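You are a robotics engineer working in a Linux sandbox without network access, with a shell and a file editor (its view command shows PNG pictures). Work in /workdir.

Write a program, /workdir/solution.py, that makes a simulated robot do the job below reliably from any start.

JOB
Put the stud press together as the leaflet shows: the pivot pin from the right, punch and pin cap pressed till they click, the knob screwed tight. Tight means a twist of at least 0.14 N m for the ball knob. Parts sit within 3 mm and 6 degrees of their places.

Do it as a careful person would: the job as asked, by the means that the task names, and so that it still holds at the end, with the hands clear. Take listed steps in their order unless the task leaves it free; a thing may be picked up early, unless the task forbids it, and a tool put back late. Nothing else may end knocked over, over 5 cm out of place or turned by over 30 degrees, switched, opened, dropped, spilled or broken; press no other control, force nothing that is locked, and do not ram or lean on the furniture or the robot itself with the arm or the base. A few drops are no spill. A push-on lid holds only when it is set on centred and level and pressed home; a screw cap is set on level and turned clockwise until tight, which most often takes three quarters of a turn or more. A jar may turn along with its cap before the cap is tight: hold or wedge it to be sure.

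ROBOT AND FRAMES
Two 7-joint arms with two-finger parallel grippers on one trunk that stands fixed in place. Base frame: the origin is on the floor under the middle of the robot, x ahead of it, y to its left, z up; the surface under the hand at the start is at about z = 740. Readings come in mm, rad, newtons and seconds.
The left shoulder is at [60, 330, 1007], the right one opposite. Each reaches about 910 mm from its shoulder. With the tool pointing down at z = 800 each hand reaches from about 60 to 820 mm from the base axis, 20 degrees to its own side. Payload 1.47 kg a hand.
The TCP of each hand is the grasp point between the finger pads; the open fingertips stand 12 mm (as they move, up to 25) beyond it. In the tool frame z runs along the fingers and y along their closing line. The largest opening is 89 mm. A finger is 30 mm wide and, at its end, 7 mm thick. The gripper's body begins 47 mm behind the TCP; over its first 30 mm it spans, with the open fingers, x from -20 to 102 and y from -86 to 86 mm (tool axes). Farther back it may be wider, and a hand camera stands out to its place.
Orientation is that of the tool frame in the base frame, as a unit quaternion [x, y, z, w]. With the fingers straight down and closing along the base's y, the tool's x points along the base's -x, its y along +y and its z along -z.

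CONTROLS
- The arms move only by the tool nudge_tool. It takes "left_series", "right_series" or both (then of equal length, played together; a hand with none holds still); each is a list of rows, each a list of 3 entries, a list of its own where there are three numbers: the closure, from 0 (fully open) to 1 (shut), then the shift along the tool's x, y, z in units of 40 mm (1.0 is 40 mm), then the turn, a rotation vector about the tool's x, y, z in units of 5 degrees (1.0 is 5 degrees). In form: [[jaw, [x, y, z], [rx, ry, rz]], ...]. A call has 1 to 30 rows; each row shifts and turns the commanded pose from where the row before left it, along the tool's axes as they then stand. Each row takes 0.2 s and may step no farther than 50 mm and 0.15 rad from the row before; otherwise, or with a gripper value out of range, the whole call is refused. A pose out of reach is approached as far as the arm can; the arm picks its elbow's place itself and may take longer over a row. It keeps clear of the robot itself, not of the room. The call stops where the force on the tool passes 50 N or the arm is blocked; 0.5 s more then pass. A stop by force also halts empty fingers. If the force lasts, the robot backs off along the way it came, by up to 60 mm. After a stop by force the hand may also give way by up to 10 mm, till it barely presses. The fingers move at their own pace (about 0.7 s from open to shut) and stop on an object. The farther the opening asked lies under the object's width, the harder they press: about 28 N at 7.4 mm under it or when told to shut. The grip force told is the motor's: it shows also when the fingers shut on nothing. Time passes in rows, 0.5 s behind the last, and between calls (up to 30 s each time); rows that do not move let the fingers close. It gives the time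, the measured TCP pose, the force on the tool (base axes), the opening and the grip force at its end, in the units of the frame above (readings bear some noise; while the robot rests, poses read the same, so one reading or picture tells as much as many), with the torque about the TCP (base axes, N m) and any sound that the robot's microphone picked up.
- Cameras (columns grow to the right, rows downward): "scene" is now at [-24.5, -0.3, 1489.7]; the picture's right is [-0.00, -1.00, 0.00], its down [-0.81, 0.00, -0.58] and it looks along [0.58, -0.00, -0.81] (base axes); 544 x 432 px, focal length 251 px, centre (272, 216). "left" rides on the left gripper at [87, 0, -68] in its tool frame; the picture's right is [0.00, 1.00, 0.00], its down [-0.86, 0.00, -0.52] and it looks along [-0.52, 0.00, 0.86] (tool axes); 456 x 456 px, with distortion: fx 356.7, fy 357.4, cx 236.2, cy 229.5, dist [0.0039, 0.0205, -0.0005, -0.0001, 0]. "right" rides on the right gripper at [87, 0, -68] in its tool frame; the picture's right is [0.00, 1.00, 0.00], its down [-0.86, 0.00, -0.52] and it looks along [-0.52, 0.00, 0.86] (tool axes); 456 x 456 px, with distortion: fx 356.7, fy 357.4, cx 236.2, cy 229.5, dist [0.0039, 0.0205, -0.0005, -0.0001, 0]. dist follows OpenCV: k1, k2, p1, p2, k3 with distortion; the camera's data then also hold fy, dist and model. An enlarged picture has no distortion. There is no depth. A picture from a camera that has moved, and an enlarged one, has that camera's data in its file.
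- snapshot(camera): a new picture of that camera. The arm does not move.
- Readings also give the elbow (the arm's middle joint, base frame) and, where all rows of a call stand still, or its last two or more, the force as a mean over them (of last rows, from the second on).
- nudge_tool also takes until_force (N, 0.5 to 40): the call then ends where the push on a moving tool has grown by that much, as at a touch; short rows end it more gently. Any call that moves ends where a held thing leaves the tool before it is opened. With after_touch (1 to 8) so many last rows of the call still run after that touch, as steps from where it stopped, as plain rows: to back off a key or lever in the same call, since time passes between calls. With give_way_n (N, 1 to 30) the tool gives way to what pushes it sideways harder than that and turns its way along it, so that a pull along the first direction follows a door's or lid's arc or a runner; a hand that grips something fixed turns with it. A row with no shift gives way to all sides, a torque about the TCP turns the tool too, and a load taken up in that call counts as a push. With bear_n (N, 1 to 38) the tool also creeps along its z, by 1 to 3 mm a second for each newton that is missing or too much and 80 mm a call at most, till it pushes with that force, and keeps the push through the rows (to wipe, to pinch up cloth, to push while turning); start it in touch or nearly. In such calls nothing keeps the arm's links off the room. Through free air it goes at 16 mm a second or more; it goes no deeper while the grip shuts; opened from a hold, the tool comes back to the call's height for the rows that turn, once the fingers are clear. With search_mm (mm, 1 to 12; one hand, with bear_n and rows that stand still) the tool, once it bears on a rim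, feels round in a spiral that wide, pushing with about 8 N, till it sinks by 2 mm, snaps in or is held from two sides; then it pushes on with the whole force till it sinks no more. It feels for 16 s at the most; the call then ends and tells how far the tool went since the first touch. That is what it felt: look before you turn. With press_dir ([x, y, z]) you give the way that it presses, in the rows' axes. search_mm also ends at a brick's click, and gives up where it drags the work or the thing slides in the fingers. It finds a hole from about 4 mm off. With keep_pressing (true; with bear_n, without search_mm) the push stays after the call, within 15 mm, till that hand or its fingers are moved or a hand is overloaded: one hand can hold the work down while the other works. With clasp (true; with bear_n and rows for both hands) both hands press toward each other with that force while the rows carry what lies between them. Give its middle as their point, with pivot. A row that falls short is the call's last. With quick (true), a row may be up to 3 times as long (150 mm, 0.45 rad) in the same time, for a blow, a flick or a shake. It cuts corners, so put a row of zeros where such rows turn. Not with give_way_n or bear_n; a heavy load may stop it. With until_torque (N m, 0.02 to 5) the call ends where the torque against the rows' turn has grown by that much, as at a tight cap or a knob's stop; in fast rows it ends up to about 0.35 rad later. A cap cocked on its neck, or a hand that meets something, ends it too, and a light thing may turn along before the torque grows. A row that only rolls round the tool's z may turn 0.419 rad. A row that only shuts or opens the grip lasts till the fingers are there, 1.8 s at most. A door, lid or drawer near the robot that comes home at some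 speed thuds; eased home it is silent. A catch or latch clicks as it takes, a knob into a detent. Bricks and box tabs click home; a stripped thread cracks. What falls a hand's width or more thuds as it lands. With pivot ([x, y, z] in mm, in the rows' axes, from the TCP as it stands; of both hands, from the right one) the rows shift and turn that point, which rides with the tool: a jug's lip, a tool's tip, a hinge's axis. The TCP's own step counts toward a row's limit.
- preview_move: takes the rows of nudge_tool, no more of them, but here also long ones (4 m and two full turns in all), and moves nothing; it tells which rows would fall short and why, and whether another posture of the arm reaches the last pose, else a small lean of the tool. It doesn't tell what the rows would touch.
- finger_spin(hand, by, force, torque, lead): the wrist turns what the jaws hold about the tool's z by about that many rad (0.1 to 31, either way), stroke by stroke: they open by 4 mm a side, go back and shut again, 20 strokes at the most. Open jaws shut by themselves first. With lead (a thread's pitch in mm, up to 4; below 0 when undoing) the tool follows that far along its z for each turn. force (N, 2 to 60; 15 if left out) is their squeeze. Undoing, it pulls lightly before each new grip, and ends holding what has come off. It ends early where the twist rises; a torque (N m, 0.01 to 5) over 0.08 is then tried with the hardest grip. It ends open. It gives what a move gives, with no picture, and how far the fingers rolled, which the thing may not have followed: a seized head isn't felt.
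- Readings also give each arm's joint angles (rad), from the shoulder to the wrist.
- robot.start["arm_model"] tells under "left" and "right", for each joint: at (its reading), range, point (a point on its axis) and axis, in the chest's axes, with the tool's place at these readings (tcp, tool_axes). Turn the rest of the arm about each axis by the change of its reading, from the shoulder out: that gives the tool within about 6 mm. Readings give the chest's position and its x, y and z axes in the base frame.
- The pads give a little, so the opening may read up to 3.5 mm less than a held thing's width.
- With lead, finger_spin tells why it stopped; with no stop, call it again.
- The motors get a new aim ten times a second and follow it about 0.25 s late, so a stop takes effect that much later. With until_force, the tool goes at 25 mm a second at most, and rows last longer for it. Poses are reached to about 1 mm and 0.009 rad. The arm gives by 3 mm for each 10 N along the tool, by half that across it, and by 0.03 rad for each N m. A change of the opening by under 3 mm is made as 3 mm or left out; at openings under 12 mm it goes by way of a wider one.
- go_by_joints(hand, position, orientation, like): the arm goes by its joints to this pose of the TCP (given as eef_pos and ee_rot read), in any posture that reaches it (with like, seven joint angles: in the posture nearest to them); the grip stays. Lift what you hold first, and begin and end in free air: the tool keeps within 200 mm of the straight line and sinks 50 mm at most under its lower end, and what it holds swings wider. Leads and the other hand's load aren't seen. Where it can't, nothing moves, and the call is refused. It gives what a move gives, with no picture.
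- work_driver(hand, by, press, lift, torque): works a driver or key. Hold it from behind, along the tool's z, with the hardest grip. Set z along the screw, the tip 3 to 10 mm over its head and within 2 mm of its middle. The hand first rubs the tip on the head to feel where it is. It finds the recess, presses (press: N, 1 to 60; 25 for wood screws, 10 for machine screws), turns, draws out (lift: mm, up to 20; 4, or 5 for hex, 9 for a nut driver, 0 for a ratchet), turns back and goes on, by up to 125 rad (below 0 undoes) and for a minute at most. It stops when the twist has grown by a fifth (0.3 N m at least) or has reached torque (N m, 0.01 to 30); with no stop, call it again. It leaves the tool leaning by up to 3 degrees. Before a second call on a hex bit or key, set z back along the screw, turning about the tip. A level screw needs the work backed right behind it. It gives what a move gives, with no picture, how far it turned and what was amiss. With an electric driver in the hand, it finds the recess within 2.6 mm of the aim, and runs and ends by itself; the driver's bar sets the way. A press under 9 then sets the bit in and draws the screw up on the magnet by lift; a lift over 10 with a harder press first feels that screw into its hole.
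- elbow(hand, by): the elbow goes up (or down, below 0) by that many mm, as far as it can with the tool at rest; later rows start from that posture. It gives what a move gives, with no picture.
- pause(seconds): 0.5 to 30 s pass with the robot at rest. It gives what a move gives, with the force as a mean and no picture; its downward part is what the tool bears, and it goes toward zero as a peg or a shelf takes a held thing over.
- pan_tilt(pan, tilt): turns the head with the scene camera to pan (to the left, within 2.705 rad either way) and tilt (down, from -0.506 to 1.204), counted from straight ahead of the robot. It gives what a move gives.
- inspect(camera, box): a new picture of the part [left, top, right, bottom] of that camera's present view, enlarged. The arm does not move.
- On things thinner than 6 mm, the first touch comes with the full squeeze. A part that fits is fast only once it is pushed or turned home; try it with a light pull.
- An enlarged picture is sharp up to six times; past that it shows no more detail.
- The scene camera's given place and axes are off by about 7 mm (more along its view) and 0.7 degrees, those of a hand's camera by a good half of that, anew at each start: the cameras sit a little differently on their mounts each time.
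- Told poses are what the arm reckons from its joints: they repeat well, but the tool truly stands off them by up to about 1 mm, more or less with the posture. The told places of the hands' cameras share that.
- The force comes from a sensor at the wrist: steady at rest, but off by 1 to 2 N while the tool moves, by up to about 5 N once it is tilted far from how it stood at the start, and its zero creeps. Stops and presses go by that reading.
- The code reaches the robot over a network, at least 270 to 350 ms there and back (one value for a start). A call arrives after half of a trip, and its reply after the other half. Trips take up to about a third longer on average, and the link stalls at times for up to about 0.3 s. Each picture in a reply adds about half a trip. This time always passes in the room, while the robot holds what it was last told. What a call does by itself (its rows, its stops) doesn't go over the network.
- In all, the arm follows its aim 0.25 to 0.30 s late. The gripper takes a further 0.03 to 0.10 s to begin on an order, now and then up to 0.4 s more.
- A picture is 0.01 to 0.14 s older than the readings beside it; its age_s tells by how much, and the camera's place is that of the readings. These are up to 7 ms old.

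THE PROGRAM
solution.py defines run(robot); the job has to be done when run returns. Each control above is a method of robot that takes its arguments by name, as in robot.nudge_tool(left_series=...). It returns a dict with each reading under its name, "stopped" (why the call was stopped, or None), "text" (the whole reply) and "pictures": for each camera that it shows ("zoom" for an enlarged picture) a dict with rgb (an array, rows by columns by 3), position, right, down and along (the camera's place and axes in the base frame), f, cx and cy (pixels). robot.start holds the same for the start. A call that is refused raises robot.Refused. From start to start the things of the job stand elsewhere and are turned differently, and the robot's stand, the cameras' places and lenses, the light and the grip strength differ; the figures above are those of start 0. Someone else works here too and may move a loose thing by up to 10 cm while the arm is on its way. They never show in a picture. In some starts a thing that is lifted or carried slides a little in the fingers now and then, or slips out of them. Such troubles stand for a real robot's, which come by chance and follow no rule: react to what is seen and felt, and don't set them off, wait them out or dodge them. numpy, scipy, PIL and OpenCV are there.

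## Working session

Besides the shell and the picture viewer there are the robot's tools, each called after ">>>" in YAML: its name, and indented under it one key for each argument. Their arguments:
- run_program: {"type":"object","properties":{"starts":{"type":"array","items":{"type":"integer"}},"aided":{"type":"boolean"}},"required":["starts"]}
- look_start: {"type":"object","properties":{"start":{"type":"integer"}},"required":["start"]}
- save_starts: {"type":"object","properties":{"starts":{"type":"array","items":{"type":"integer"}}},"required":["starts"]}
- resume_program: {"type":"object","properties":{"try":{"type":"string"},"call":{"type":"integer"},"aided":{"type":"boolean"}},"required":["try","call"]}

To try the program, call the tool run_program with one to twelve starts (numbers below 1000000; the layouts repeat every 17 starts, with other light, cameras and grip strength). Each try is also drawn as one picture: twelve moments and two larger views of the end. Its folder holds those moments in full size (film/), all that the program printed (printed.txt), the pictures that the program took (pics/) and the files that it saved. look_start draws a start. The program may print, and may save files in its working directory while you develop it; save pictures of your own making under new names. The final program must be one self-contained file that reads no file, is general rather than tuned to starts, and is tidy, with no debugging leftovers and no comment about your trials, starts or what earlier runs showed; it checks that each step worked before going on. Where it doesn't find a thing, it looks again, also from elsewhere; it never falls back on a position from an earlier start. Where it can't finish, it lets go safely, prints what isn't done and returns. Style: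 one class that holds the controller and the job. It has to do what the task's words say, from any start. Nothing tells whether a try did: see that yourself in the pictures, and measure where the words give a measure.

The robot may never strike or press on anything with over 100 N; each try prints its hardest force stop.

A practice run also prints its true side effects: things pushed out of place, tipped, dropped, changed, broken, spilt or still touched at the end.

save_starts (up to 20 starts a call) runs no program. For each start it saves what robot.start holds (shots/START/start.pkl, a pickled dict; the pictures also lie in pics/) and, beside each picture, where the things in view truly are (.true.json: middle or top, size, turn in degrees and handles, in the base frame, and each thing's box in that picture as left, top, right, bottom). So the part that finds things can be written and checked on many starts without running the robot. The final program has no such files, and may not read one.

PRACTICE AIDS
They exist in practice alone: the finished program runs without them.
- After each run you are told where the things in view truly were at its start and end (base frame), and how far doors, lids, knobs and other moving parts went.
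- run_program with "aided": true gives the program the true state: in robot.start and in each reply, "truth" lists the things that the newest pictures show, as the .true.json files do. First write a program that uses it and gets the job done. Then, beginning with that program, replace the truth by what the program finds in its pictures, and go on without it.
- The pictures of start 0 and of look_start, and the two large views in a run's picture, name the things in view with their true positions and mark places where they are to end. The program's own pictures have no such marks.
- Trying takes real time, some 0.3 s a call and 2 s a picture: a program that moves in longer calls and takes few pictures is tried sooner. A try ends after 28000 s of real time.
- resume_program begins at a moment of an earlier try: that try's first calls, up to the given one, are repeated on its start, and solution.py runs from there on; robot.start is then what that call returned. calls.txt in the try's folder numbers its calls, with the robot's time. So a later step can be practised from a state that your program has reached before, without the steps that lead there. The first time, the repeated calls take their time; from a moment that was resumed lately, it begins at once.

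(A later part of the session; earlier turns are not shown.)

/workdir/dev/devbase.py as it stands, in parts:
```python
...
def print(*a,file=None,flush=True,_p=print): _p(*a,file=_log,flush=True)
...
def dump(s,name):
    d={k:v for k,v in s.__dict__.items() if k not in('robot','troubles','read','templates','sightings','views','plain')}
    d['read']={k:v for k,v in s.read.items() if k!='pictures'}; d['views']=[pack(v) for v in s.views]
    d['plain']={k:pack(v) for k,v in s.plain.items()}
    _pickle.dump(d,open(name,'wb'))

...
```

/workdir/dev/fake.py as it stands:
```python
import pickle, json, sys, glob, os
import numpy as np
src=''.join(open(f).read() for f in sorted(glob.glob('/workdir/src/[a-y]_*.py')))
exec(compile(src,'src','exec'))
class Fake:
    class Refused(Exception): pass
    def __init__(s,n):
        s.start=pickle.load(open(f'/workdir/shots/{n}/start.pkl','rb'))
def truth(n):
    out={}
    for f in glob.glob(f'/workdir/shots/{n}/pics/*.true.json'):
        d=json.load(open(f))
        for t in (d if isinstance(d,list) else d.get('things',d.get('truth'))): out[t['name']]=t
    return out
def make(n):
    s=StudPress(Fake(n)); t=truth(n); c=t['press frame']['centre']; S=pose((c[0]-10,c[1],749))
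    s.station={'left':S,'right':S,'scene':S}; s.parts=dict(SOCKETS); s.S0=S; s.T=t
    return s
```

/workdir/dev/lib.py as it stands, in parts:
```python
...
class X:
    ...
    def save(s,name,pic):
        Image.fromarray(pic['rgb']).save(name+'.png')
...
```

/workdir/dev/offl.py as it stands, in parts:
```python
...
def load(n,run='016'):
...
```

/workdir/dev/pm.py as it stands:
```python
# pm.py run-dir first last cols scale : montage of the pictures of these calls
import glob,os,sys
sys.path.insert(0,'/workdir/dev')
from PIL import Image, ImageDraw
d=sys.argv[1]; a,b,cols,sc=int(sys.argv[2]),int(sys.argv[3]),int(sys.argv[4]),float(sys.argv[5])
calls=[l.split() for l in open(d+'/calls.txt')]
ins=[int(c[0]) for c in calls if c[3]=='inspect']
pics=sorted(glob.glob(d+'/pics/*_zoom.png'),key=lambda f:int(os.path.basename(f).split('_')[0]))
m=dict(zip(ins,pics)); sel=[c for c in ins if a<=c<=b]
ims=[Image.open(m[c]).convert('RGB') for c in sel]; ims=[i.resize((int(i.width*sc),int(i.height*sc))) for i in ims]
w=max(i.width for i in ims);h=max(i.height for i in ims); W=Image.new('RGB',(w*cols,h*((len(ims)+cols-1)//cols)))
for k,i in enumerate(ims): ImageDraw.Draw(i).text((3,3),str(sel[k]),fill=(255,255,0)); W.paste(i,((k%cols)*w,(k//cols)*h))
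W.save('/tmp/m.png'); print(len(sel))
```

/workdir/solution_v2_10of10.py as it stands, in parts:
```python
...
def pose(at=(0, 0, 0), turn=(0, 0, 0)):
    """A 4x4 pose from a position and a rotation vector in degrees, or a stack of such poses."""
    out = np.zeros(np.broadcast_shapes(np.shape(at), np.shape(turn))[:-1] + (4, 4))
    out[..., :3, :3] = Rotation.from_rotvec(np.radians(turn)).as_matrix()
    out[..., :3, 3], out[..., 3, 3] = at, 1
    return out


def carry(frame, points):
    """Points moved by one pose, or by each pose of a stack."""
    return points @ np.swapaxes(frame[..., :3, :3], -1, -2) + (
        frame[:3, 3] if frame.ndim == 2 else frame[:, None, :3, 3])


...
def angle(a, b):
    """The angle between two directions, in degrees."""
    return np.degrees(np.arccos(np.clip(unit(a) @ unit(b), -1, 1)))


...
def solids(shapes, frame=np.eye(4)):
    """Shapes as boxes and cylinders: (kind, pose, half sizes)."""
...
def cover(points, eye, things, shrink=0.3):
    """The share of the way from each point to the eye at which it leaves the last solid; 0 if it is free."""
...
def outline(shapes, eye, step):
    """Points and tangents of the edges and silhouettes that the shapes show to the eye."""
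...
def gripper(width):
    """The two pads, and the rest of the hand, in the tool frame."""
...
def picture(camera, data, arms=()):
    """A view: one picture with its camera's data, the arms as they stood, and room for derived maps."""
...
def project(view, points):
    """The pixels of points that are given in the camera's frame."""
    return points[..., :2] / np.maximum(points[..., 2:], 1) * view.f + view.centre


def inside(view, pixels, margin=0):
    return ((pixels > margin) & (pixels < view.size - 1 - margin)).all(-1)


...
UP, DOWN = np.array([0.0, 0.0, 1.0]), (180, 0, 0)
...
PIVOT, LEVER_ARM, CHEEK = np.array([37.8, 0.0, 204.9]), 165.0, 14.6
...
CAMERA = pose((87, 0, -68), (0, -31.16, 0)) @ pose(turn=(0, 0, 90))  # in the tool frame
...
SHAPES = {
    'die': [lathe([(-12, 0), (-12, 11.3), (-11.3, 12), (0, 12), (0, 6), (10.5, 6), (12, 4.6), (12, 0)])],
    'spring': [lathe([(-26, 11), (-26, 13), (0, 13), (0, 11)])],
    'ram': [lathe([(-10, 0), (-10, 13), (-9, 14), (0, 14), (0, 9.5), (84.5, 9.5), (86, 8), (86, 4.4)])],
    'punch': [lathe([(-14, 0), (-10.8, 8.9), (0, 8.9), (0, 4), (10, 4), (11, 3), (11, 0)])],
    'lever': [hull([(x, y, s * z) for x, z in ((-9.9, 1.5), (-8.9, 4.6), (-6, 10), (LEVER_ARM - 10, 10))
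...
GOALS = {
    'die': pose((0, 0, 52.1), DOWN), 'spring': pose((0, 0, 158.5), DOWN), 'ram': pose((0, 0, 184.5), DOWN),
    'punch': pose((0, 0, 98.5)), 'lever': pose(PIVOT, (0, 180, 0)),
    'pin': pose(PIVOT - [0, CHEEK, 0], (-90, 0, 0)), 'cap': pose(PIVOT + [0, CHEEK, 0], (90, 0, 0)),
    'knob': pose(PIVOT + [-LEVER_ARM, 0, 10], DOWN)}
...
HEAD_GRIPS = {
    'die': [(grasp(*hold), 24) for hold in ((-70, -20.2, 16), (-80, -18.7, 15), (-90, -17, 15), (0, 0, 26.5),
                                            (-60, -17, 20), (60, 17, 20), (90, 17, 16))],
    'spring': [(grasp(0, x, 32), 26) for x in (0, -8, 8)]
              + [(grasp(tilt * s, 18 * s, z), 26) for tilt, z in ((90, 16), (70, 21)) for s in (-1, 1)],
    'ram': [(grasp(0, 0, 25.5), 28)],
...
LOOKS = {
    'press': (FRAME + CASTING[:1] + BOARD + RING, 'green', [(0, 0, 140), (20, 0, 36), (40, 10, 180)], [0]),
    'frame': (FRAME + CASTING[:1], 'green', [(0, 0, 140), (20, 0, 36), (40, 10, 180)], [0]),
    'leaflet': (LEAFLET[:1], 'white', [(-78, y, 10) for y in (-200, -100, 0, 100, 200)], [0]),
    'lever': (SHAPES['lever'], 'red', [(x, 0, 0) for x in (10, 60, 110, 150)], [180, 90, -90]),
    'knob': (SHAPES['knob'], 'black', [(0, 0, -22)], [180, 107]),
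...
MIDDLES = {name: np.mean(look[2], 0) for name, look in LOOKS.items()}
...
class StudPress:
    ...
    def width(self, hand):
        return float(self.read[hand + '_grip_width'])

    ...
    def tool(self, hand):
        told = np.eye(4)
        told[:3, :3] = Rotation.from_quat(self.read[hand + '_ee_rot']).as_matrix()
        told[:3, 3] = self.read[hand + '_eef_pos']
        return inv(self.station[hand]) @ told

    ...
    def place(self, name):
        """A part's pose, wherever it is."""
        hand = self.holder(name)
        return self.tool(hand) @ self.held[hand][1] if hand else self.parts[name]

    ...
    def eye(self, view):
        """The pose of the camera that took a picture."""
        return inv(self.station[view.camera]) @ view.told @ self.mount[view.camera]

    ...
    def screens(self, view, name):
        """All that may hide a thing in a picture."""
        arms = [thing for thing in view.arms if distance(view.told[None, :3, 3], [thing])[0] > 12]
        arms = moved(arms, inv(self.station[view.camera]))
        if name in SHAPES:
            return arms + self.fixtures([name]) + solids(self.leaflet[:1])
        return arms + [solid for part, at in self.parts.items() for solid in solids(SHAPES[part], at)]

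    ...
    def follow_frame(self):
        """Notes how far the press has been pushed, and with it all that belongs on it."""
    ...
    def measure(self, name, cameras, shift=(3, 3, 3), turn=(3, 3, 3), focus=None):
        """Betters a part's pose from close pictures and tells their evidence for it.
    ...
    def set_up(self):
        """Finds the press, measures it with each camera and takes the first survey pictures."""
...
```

View /tmp/m.png

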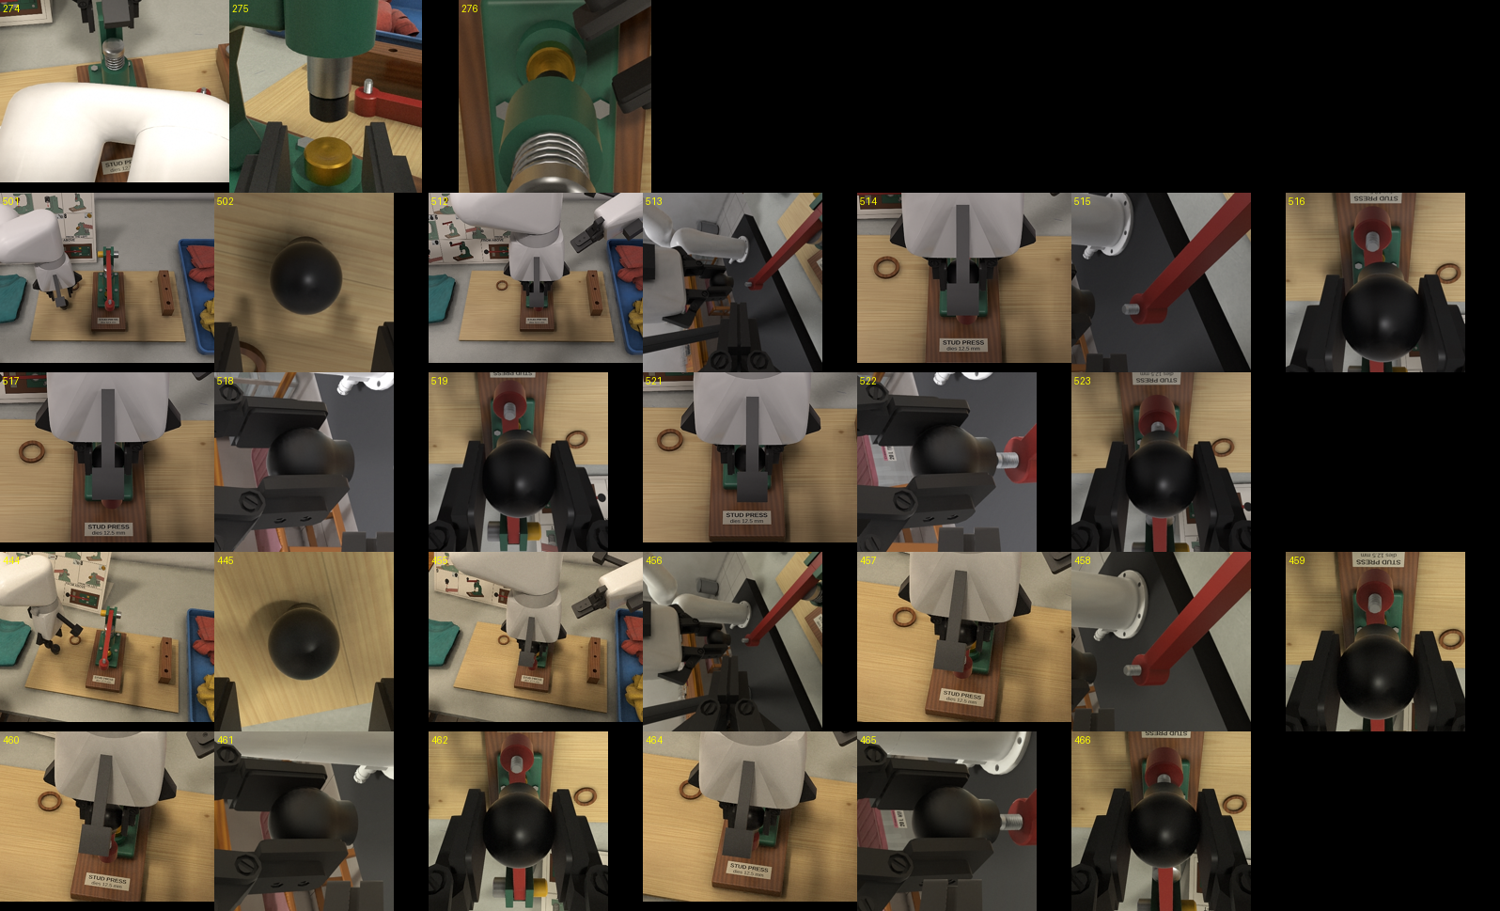

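```bash
cd /workdir && cat dev/replay.py; cat dev/state.py; ls runs/059_start1019; head -c 900 runs/059_start1019/pics/$(ls runs/059_start1019/pics | grep zoom.json | tail -1); cat dev/devbase.py
```

```text
# offline: re-run measure() on saved pictures
exec(open('/workdir/dev/offl.py').read())
class Re(StudPress):
    def body(s,hand,posture=None,margin=0): return solids(sum(gripper(s.width(hand)),[]),s.tool(hand))
    def look(s,camera,*a,**k): return picture(camera,s.pics[camera],sum((moved(s.body(h),s.station[h]) for h in s.hands),[]))
    def note(s,name,views,at,rough,fine,ev,sh): s.last=(views,at,rough,fine,ev,sh)
    def load(s,run,ids,widths):
        s.pics={}
        for cam,i in ids.items():
            d=json.load(open(f'/workdir/runs/{run}/pics/{i:03d}_zoom.json')); d['rgb']=np.array(Image.open(f'/workdir/runs/{run}/pics/{i:03d}_zoom.png').convert('RGB')); s.pics[cam]=d
            if cam!='scene':
                T=picture(cam,d).told@inv(CAMERA); s.read[cam+'_eef_pos']=T[:3,3]; s.read[cam+'_ee_rot']=Rotation.from_matrix(T[:3,:3]).as_quat(); s.read[cam+'_grip_width']=widths[cam]
def restate(run,name):
    d=pickle.load(open(f'/workdir/runs/{run}/s_{name}.pkl','rb')); s=Re(Fake(0))
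    for k in('views','plain'): d.pop(k)
    s.__dict__.update(d); return s
import glob,re,json
def at_M(run,k,ck):
    """state with the pictures of measurement k"""
    s=restate(run,ck); n=0; last=[]; w={'left':89,'right':89}
    for l in open(f'/workdir/runs/{run}/log.txt'):
        m=re.match(r'#\d+ inspect (\w+)',l)
        if m: last.append((m[1],n)); n+=1
        m=re.match(r'#\d+ t\d+ \w+ ([lr]) .* w ([\d.]+) F',l)
        if m: w['left' if m[1]=='l' else 'right']=float(m[2])
        m=re.match(r'  M(\d+) (\w+) (\w*) at',l)
        if m and int(m[1])==k: break
    fs=sorted(glob.glob(f'/workdir/runs/{run}/pics/*_zoom.json'),key=lambda f:int(f.split('/')[-1].split('_')[0]))
    s.load(run,{c:int(fs[i].split('/')[-1].split('_')[0]) for c,i in last[-len(m[3]):]},w); s.plain=dict.fromkeys(s.pics); s.line=l.strip()
    return s
# offline: load a checkpoint of a run into a Kin robot
import sys
_a=sys.argv; sys.argv=['x']; __name__='x'
exec(open('/workdir/dev/kinsim.py').read()); sys.argv=_a
def state(path,n):
    d=pickle.load(open(path,'rb')); s=Kin(Fake(n)); s.robot.start.update({k:d['read'][k] for k in('arm_model','chest axes','chest position')})
    for k in('views','plain'): d.pop(k)
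    s.__dict__.update(d); s.picks=[]; s.out=[]; s.t=time.time(); return s
calls.txt
film
film.png
pics
printed.txt
solution.py
{"position": [381.6, 2.3, 1115.4], "right": [-0.0694, -0.9976, -0.0031], "down": [-0.8546, 0.0578, 0.516], "along": [-0.5146, 0.0384, -0.8566], "f": 813.3, "cx": 212.4, "cy": 188.1, "age_s": 0.116}

import time as _time, pickle as _pickle
from PIL import Image as _Image
_T0=_time.time()
NAMES={'press frame':'frame','cup die':'die','return spring':'spring','press ram':'ram','stud punch':'punch','press lever':'lever','pivot pin':'pin','pin cap':'cap','ball knob':'knob'}
_log=open('log.txt','a')
def log(*a):
    print(*[np.round(x,2).tolist() if isinstance(x,(np.ndarray,float,np.floating)) else x for x in a],file=_log,flush=True)
def print(*a,file=None,flush=True,_p=print): _p(*a,file=_log,flush=True)
class Dev(StudPress):
    def call(self,control,**k):
        self.n=getattr(self,'n',0)+1
        try: r=super().call(control,**k)
        except self.robot.Refused as e:
            log(f'#{self.n}',control,'REFUSED',e); self.n-=1; raise
        hs=[k['hand']] if 'hand' in k else [h for h in self.hands if h+'_series' in k]
        for h in hs:
            known=('time','left_','right_','chest','head pan','left joints','right joints')
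            extra=[l for l in r['text'].split('\n') if not l.startswith(known)]
            log(f'#{self.n} t{r["time"]:.0f}',control[:5],h[0],self.tool(h)[:3,3].round(1),'w',self.width(h),'F',self.force(h).round(1),{a:np.round(b,2).tolist() for a,b in k.items() if a not in('hand','position','orientation','like','left_series','right_series')} or '',
                ('dq',round(float(abs(self.joints(h)-k['like']).max()),2),self.joints(h).round(1).tolist()) if 'like' in k else self.joints(h).round(1).tolist() if 'knob' in self.parts and 'cap' in self.done and self.parts['knob'][2,3]>150 else '',' | '.join(extra))
        for h in self.hands:
            p=self.tool(h)[:3,3]; o=self.__dict__.setdefault('lastp',{}).get(h,p); self.lastp[h]=p
            if h not in hs and control=='nudge_tool' and norm(p-o)>1.2: log('   idle',h[0],p.round(1),'moved',(p-o).round(1),'F',self.force(h).round(1))
        if not hs: log(f'#{self.n}',control,k.get('camera',''))
        for t in r.get('truth',[]):
            self.truth=getattr(self,'truth',{}); self.truth[t['name']]=t
        return r
    def note(self,*a):
        try: self.note_(*a)
        except Exception as e: log('NOTE FAILED',repr(e))
    def note_(self,name,views,at,rough,fine,ev,sh):
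        m=lambda T: carry(T,MIDDLES[name]); self.k=getattr(self,'k',0)+1
        t=[t for n,t in getattr(self,'truth',{}).items() if NAMES.get(n)==name]
        log(f'  M{self.k}',name,''.join(v.camera[0] for v in views),'at',fine[:3,3].round(1),'ax',fine[:3,2].round(3).tolist(),'d',(m(fine)-m(at)).round(1),round(float(angle(at[:3,2],fine[:3,2])),1),'r-f',round(float(norm(m(fine)-m(rough))),1),'ev',ev,'sh',sh if sh is not ev else '',
            ('true',(np.array(t[0]['centre'])-self.S0[:3,3]).tolist(),t[0]['tilt']) if t and hasattr(self,'S0') else '')
        ims=[]
        for v in views[-4:]:
            im=np.clip(v.rgb-2,0,255).astype(np.uint8).copy(); E=self.eye(v)
            for nm,T,col in ((name,fine,(255,0,255)),('frame',self.frame,(0,255,255)))[:1 if name=='frame' else 2]:
                p=carry(T,outline(LOOKS[nm][0],(inv(T)@E)[:3,3],1.0)[0]); p=p[cover(p,E[:3,3],self.screens(v,nm)+(solids(SHAPES[name],fine) if nm=='frame' and name!='frame' else []),1.5)==0]
                u=project(v,carry(inv(E),p)); u=np.round(u[inside(v,u)]).astype(int); im[u[:,1],u[:,0]]=col
            if im.shape[0]>500:
                u=project(v,carry(inv(E),m(fine))).astype(int); im=np.array(_Image.fromarray(im).crop((u[0]-220,u[1]-220,u[0]+220,u[1]+220)))
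            ims.append(np.pad(im,((0,456-im.shape[0]),(0,0),(0,0))))
        if ims: _Image.fromarray(np.hstack(ims)).save(f'M{self.k:02d}_{name}.jpg',quality=92)
    def refine(self,name,at,views,*a,**k):
        out=super().refine(name,at,views,*a,**k); self.lastfit=name,views,at,(a[3] if len(a)>3 else at),out[0],out[1]; return out
    def measure(self,name,*a,**k):
        ev=super().measure(name,*a,**k); self.note(*self.lastfit[:5],ev,self.lastfit[5]); return ev
    def follow_frame(self):
        old=self.frame; super().follow_frame(); self.note('frame',self.lastfit[1],old,self.frame,self.frame,self.lastfit[5],self.lastfit[5])
    def search(self,name,views,*a,**k):
        at,ev=super().search(name,views,*a,**k)
        if name in SHAPES: self.note(name,views,at,at,at,ev,ev)
        return at,ev
    def take_step(self,name):
        super().take_step(name); self.checkpoint(name)
    def checkpoint(self,name):
        dump(self,f's_{name}.pkl'); log('CHECKPOINT',name,self.n,round(_time.time()-_T0),'cpu',round(_time.process_time()),'MB',__import__('resource').getrusage(0).ru_maxrss//1024)
    def true_station(self):
        self.truth={t['name']:t for t in self.robot.start['truth']}
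        c=self.truth['press frame']['centre']; return pose((c[0]-10,c[1],749))
    def true_pos(self,name):
        t=[t for n,t in self.truth.items() if NAMES.get(n)==name][0]
        return np.array(t['centre'])-self.S0[:3,3],t['yaw'],t['tilt']
    def see(self,name=None,box=None):
        if box is None:
            r=self.call('snapshot',camera='scene')
        else: r=self.call('inspect',camera='scene',box=box)
        if name: log('  TRUE',name,*self.true_pos(name))
    def zoom(self,cam,point,radius):
        if cam=='scene':
            p=self.robot.start['pictures']['scene']; C=np.eye(4); C[:3,:3]=np.c_[p['right'],p['down'],p['along']]; C[:3,3]=p['position']; C=inv(self.S0)@C; W,H=544,432
        else: p=self.robot.start['pictures'][cam]; C=self.tool(cam)@CAMERA; W=H=456
        x,y,z=carry(inv(C),np.array([point],float))[0]; u,v,r=p['cx']+p['f']*x/z,p['cy']+p['f']*y/z,p['f']*radius/z
        b=[int(np.clip(a,0,m)) for a,m in zip((u-r,v-r,u+r,v+r),(W,H,W,H))]
        return self.call('inspect',camera=cam,box=b)
    def true_parts(self):
        self.parts=dict(SOCKETS)
        for n,(h,turn) in {'ram':(10,(0,0,0)),'spring':(0,DOWN),'cap':(0,DOWN),'knob':(0,DOWN)}.items():
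            self.parts[n]=pose(self.true_pos(n)[0]*[1,1,0]+[0,0,h],turn)
        c,yaw,_=self.true_pos('lever')
        self.parts['lever']=pose((c[0],c[1],10),(0,0,yaw+90))@pose((83.5,0,0),(0,180,0))
def pack(v):
    d=dict(vars(v)); d['maps']={}; d.pop('image'); d['rgb']=cv2.imencode('.png',np.clip(v.rgb-1.5,0,255).astype(np.uint8))[1]; return d
def dump(s,name):
    d={k:v for k,v in s.__dict__.items() if k not in('robot','troubles','read','templates','sightings','views','plain')}
    d['read']={k:v for k,v in s.read.items() if k!='pictures'}; d['views']=[pack(v) for v in s.views]
    d['plain']={k:pack(v) for k,v in s.plain.items()}
    _pickle.dump(d,open(name,'wb'))

def unpack(d):
    v=SimpleNamespace(**d); v.rgb=cv2.imdecode(v.rgb,1).astype(np.float32)+2; v.image=np.sqrt(v.rgb*(120/np.median(v.rgb)))*16; return v
def resumed(robot,path):
    d=_pickle.load(open(path,'rb')); now=dict(robot.start)
    robot.start.update({k:d['read'][k] for k in('arm_model','chest axes','chest position')}); robot.start['pictures']={}
    s=Dev(robot); s.__dict__.update(d); s.n0=s.n; s.k=0; s.views=[unpack(v) for v in s.views]; s.plain={k:unpack(v) for k,v in s.plain.items()}
    return s
```

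```bash
cd /workdir && cat > dev/rerun.py <<'E'
# offline: calibrate from a final-build run's saved pictures, then re-run measurements by call number
exec(open('/workdir/dev/offl.py').read())
class Rr(StudPress):
    def body(s,hand,posture=None,margin=0): return solids(sum(gripper(s.width(hand)),[]),s.tool(hand)) if hand in s.shown else []
    def data(s,c):
        p=s.files[c]; d=json.load(open(p[:-4]+'.json')); d['rgb']=np.array(Image.open(p).convert('RGB')); return d
    def setcam(s,cam,d):
        T=picture(cam,d).told@inv(CAMERA); s.read[cam+'_eef_pos']=T[:3,3]; s.read[cam+'_ee_rot']=Rotation.from_matrix(T[:3,:3]).as_quat()
    def call(s,c,**k):
        if c!='inspect': return dict(stopped=None,text='')
        d=s.data(s.queue.pop(0))
        if k['camera']!='scene': s.setcam(k['camera'],d)
        return dict(pictures=dict(zoom=d))
    def open_to(s,*a): pass
    def park(s,*a): pass
    def travel(s,h,T,*a):
        while True:
            d=s.data(s.queue[0])
            if d['position'][2]<1400:
                s.setcam(h,d)
                if norm(s.tool(h)[:3,3]-T[:3,3])<15: break
            s.queue.pop(0)
def rerun(run):
    d='/workdir/runs/'+run; s=Rr(Fake(0)); s.shown=()
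    ins=[int(l.split()[0]) for l in open(d+'/calls.txt') if l.split()[3]=='inspect']
    s.files=dict(zip(ins,sorted(glob.glob(d+'/pics/*_zoom.png'),key=lambda f:int(os.path.basename(f).split('_')[0])))); s.queue=list(ins)
    s.set_up(); s.views=[]; s.sightings={}; return s
def ready(s,calls,widths):
    s.queue=list(calls); s.shown=s.hands
    for cam,c in zip(s.plain,calls):
        if cam!='scene': s.setcam(cam,s.data(c)); s.read[cam+'_grip_width']=widths[cam]
def overlay(s,name,views,poses):
    ims=[]
    for v in views:
        im=np.clip(255*((v.rgb-2)/255).clip(0)**0.6,0,255).astype(np.uint8).copy(); E=s.eye(v)
        for T,col in zip(poses,((255,0,255),(0,255,0))):
            p=carry(T,outline(LOOKS[name][0],(inv(T)@E)[:3,3],1.0)[0]); p=p[cover(p,E[:3,3],s.screens(v,name),1.5)==0]
            u=project(v,carry(inv(E),p)); u=np.round(u[inside(v,u)]).astype(int); im[u[:,1],u[:,0]]=col
        ims.append(np.pad(im,((0,456-im.shape[0]),(0,544-im.shape[1]),(0,0))))
    return np.hstack(ims)
E
cat > /tmp/t1.py <<'E'
exec(open('/workdir/dev/rerun.py').read())
run=sys.argv[1]; c0=int(sys.argv[2])
s=rerun(run); print(list(s.plain),s.station['left'][:3,3])
s.parts={k:GOALS[k] for k in SHAPES if k!='knob'}; s.done=list(s.parts)
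s.queue=[c0-15]; 
d={k:v for k,v in s.__dict__.items() if k not in('robot','troubles')}; pickle.dump(d,open(f'/tmp/{run}.pkl','wb'))
E
(OMP_NUM_THREADS=1 python3 /tmp/t1.py 059_start1019 514 & OMP_NUM_THREADS=1 python3 /tmp/t1.py 060_start1024 457; wait)
```

```text
['scene', 'right', 'left'] [419.14  59.03 749.6 ]
['scene', 'right', 'left'] [421.75  10.07 749.73]
```

```bash
cd /workdir && cat > /tmp/t2.py <<'E'
exec(open('/workdir/dev/rerun.py').read())
rows=[]
for run,c0 in (('059_start1019',514),('060_start1024',457)):
  for seed in range(4):
    s=Rr(Fake(0)); s.__dict__.update(pickle.load(open(f'/tmp/{run}.pkl','rb'))); s.rng=np.random.default_rng(seed)
    W=dict(left=33.5,right=20)
    s.queue=[c0-16]; s.shown=(); s.follow_frame()
    ready(s,[c0,c0+1,c0+2],W); s.measure('lever',s.plain,(0.5,1.5,0.7),(0.5,0.5,1),((130,0,-10),62))
    goal=pose(carry(s.parts['lever'],np.array([LEVER_ARM,0,-10])),DOWN)
    s.held['left']=('knob',HEAD_GRIPS['knob'][0][0])
    for calls,size in (([c0+3,c0+4,c0+5],1),([c0+7,c0+8,c0+9],0.4)):
        ready(s,calls,W); before=s.place('knob'); V=[]; lk=s.look
        def look(*a,**k): V.append(lk(*a,**k)); return V[-1]
        s.look=look; ev=s.measure('knob',s.plain,np.multiply((3,1,3),size),np.multiply((1.5,4,1.5),size)); del s.look
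        at=s.place('knob'); print(run,seed,size,ev,'ball',carry(at,MIDDLES['knob'])-goal[:3,3],'ax',at[:3,2],round(angle(at[:3,2],-UP),1),'grip',s.held['left'][1][:3,3])
        if seed==0: rows.append(overlay(s,'knob',V[1:],[at]))
Image.fromarray(np.vstack([np.hstack(rows[:2]),np.hstack(rows[2:])])).resize((1632,684)).save('/tmp/m.png')
E
python3 /tmp/t2.py
```

```text
059_start1019 0 1 [-0.01  0.32  0.44] ball [-1.44  3.71 63.32] ax [ 0.   -0.01 -1.  ] 0.6 grip [ 2.43 -0.17 34.33]
059_start1019 0 0.4 [0.01 0.22 0.38] ball [-0.47  0.14 40.  ] ax [ 0.  0. -1.] 0.3 grip [ 2.25 -0.15 34.54]
059_start1019 1 1 [-0.01  0.32  0.43] ball [-1.44  3.71 63.32] ax [ 0.   -0.01 -1.  ] 0.6 grip [ 2.43 -0.17 34.34]
059_start1019 1 0.4 [0.01 0.21 0.39] ball [-0.47  0.14 40.  ] ax [ 0.  0. -1.] 0.3 grip [ 2.23 -0.15 34.54]
059_start1019 2 1 [-0.01  0.32  0.43] ball [-1.46  3.71 63.31] ax [ 0.   -0.01 -1.  ] 0.6 grip [ 2.44 -0.17 34.33]
059_start1019 2 0.4 [0.01 0.21 0.38] ball [-0.49  0.15 39.98] ax [ 0.  0. -1.] 0.3 grip [ 2.24 -0.15 34.54]
059_start1019 3 1 [-0.01  0.31  0.44] ball [-1.95  3.86 63.02] ax [ 0.02 -0.01 -1.  ] 1.1 grip [ 2.47 -0.16 34.47]
059_start1019 3 0.4 [0.01 0.21 0.39] ball [-0.64  0.29 39.82] ax [ 0.01  0.   -1.  ] 0.4 grip [ 2.23 -0.15 34.55]Traceback (most recent call last):
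  File "/tmp/t2.py", line 7, in <module>
    s.queue=[c0-16]; s.shown=(); s.follow_frame()
                                 ~~~~~~~~~~~~~~^^
  File "src", line 1017, in follow_frame
  File "src", line 799, in look
  File "<string>", line 11, in call
  File "<string>", line 6, in data
KeyError: 441
```

View /tmp/m.png

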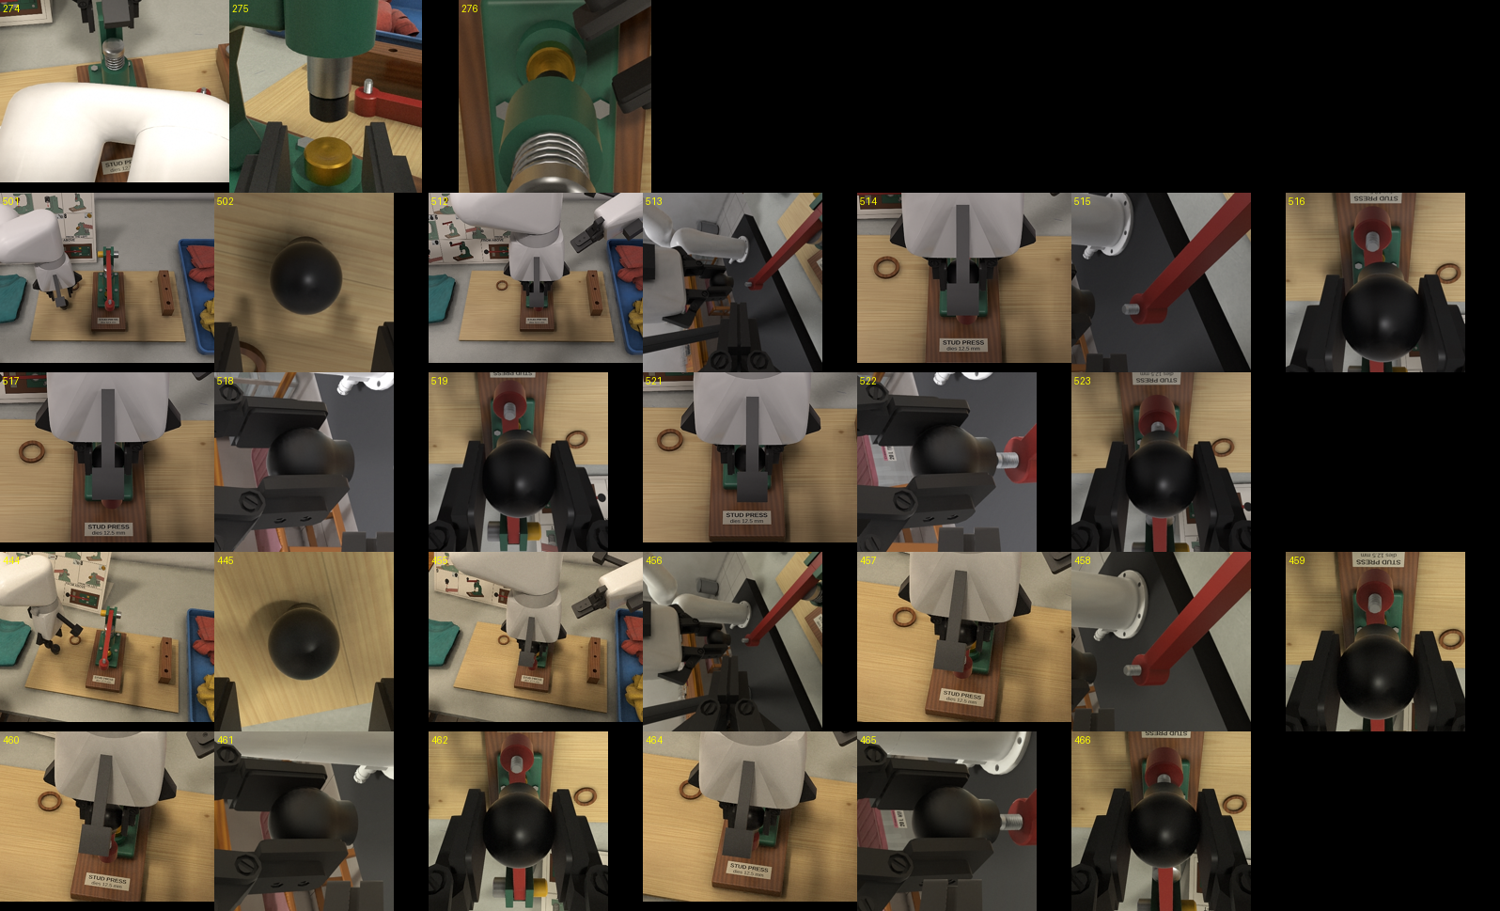

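```bash
cd /workdir && cat > /tmp/t2.py <<'E'
exec(open('/workdir/dev/rerun.py').read())
rows=[]
for run,c0,f in (('059_start1019',514,498),('060_start1024',457,440)):
  for seed in range(4):
    s=Rr(Fake(0)); s.__dict__.update(pickle.load(open(f'/tmp/{run}.pkl','rb'))); s.rng=np.random.default_rng(seed)
    W=dict(left=33.5,right=0)
    s.queue=[f]; s.shown=(); s.follow_frame()
    ready(s,[c0,c0+1,c0+2],W); s.measure('lever',s.plain,(0.5,1.5,0.7),(0.5,0.5,1),((130,0,-10),62))
    goal=pose(carry(s.parts['lever'],np.array([LEVER_ARM,0,-10])),DOWN)
    s.held['left']=('knob',HEAD_GRIPS['knob'][0][0])
    for calls,size in (([c0+3,c0+4,c0+5],1),([c0+7,c0+8,c0+9],0.4)):
        ready(s,calls,W); before=s.place('knob'); V=[]; lk=s.look; N=[]; nr=s.narrow
        def look(*a,**k): V.append(lk(*a,**k)); return V[-1]
        def narrow(*a,**k): N.append(nr(*a,**k)); return N[-1]
        s.look=look; s.narrow=narrow; ev=s.measure('knob',s.plain,np.multiply((3,1,3),size),np.multiply((1.5,4,1.5),size)); del s.look,s.narrow
        at=s.place('knob'); print(run[-4:],seed,size,'ball',carry(at,MIDDLES['knob'])-goal[:3,3],round(angle(at[:3,2],-UP),1),[(round(float(angle(p[:3,2],-UP))),e) for p,e in N])
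        if seed==0: rows.append(overlay(s,'knob',V[1:],[at,N[1][0]]))
Image.fromarray(np.vstack([np.hstack(rows[:2]),np.hstack(rows[2:])])).resize((1632,684)).save('/tmp/m.png')
E
python3 /tmp/t2.py
```

```text
1019 0 1 ball [-1.44  3.71 63.32] 0.6 [(0, array([-0.01,  0.32,  0.44])), (0, array([-0.01,  0.31,  0.44]))]
1019 0 0.4 ball [-0.47  0.14 40.  ] 0.3 [(0, array([0.01, 0.22, 0.38])), (25, array([0.03, 0.18, 0.49]))]
1019 1 1 ball [-1.44  3.71 63.32] 0.6 [(0, array([-0.01,  0.32,  0.43])), (21, array([-0.01,  0.19,  0.54]))]
1019 1 0.4 ball [-0.47  0.14 40.  ] 0.3 [(0, array([0.01, 0.21, 0.39])), (26, array([0.01, 0.19, 0.51]))]
1019 2 1 ball [-1.46  3.71 63.31] 0.6 [(0, array([-0.01,  0.32,  0.43])), (2, array([-0.  ,  0.3 ,  0.41]))]
1019 2 0.4 ball [-0.49  0.15 39.98] 0.3 [(0, array([0.01, 0.21, 0.38])), (26, array([0.01, 0.19, 0.49]))]
1019 3 1 ball [-1.95  3.86 63.02] 1.1 [(1, array([-0.01,  0.31,  0.44])), (36, array([0.01, 0.1 , 0.57]))]
1019 3 0.4 ball [-0.64  0.29 39.82] 0.4 [(1, array([0.01, 0.21, 0.39])), (26, array([0.02, 0.19, 0.49]))]
1024 0 1 ball [-0.65  1.44 63.58] 0.3 [(1, array([-0.  ,  0.31,  0.5 ])), (1, array([-0.01,  0.32,  0.48]))]
1024 0 0.4 ball [-0.15  0.24 40.  ] 23.7 [(1, array([0.02, 0.19, 0.39])), (24, array([0.02, 0.17, 0.53]))]
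1024 1 1 ball [-0.67  1.44 63.59] 0.3 [(1, array([-0.01,  0.34,  0.48])), (1, array([-0.01,  0.33,  0.5 ]))]
1024 1 0.4 ball [-0.15  0.23 40.01] 24.1 [(0, array([0.02, 0.19, 0.4 ])), (24, array([0.02, 0.17, 0.53]))]
1024 2 1 ball [-0.65  1.43 63.6 ] 0.3 [(1, array([-0.01,  0.34,  0.49])), (1, array([-0.  ,  0.31,  0.51]))]
1024 2 0.4 ball [-0.13  0.22 40.02] 24.6 [(0, array([0.01, 0.19, 0.39])), (25, array([0.02, 0.16, 0.53]))]
1024 3 1 ball [-0.65  1.43 63.6 ] 0.3 [(1, array([-0.01,  0.33,  0.49])), (1, array([-0.01,  0.33,  0.48]))]
1024 3 0.4 ball [-0.29  0.19 40.05] 0.0 [(0, array([0.02, 0.19, 0.4 ])), (25, array([0.01, 0.17, 0.54]))]
```

View /tmp/m.png

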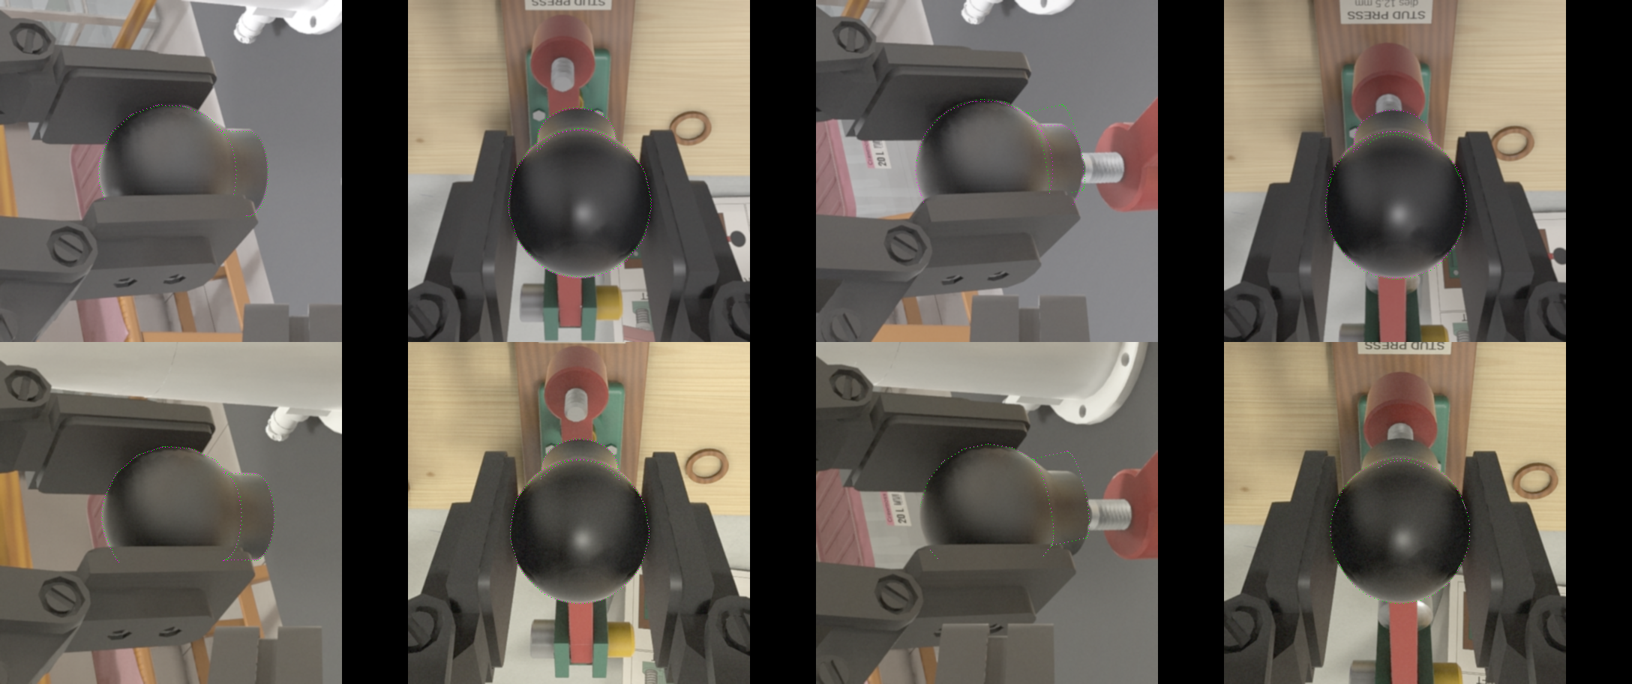

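```bash
cd /workdir && python3 - <<'E'
for r,a,b in (('060_start1026',140,235),('060_start1027',300,420)):
    L=[l.split() for l in open(f'runs/{r}/calls.txt')]
    print(r,' '.join(l[0]+l[3][0] for l in L[a:b]))
E
python3 dev/pm.py runs/060_start1026 140 215 9 0.33 && cp /tmp/m.png /tmp/a.png && python3 dev/pm.py runs/060_start1027 305 400 9 0.33 && python3 - <<'E'
from PIL import Image
I=[Image.open(f'/tmp/{x}.png') for x in 'am']
W=Image.new('RGB',(max(i.width for i in I),sum(i.height for i in I)));y=0
for i in I: W.paste(i,(0,y)); y+=i.height
print(W.size); W.thumbnail((1600,1500)); W.save('/tmp/m.png')
E
```

```text
060_start1026 141g 142g 143i 144i 145n 146n 147n 148n 149g 150g 151i 152n 153n 154n 155g 156g 157i 158i 159i 160i 161i 162i 163i 164i 165i 166g 167i 168i 169i 170i 171i 172g 173g 174g 175i 176i 177i 178i 179g 180g 181g 182g 183g 184i 185i 186i 187i 188i 189g 190g 191g 192i 193i 194i 195i 196g 197g 198g 199g 200n 201g 202g 203i 204i 205n 206n 207n 208n 209g 210g 211g 212g 213g 214g 215i 216n 217g 218i 219i 220n 221n 222n 223n 224n 225g 226g 227g 228g 229i 230n 231g 232g 233i 234i 235i
060_start1027 301n 302n 303n 304n 305g 306g 307n 308g 309g 310g 311g 312i 313i 314i 315i 316n 317i 318i 319i 320n 321n 322n 323i 324i 325i 326n 327i 328i 329i 330n 331n 332g 333i 334n 335n 336n 337n 338n 339n 340n 341g 342g 343g 344g 345g 346g 347i 348i 349i 350i 351i 352g 353i 354i 355i 356i 357i 358g 359g 360i 361i 362i 363i 364g 365g 366g 367g 368g 369g 370g 371i 372n 373g 374g 375g 376g 377i 378i 379i 380i 381n 382i 383i 384i 385n 386n 387n 388i 389i 390i 391n 392i 393i 394i 395n 396n 397g 398i 399n 400n 401n 402n 403g 404g 405i 406n 407i 408i 409i 410n 411i 412i 413i 414n 415n 416n 417n 418n 419n 420n
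33
43
(1611, 1350)
```

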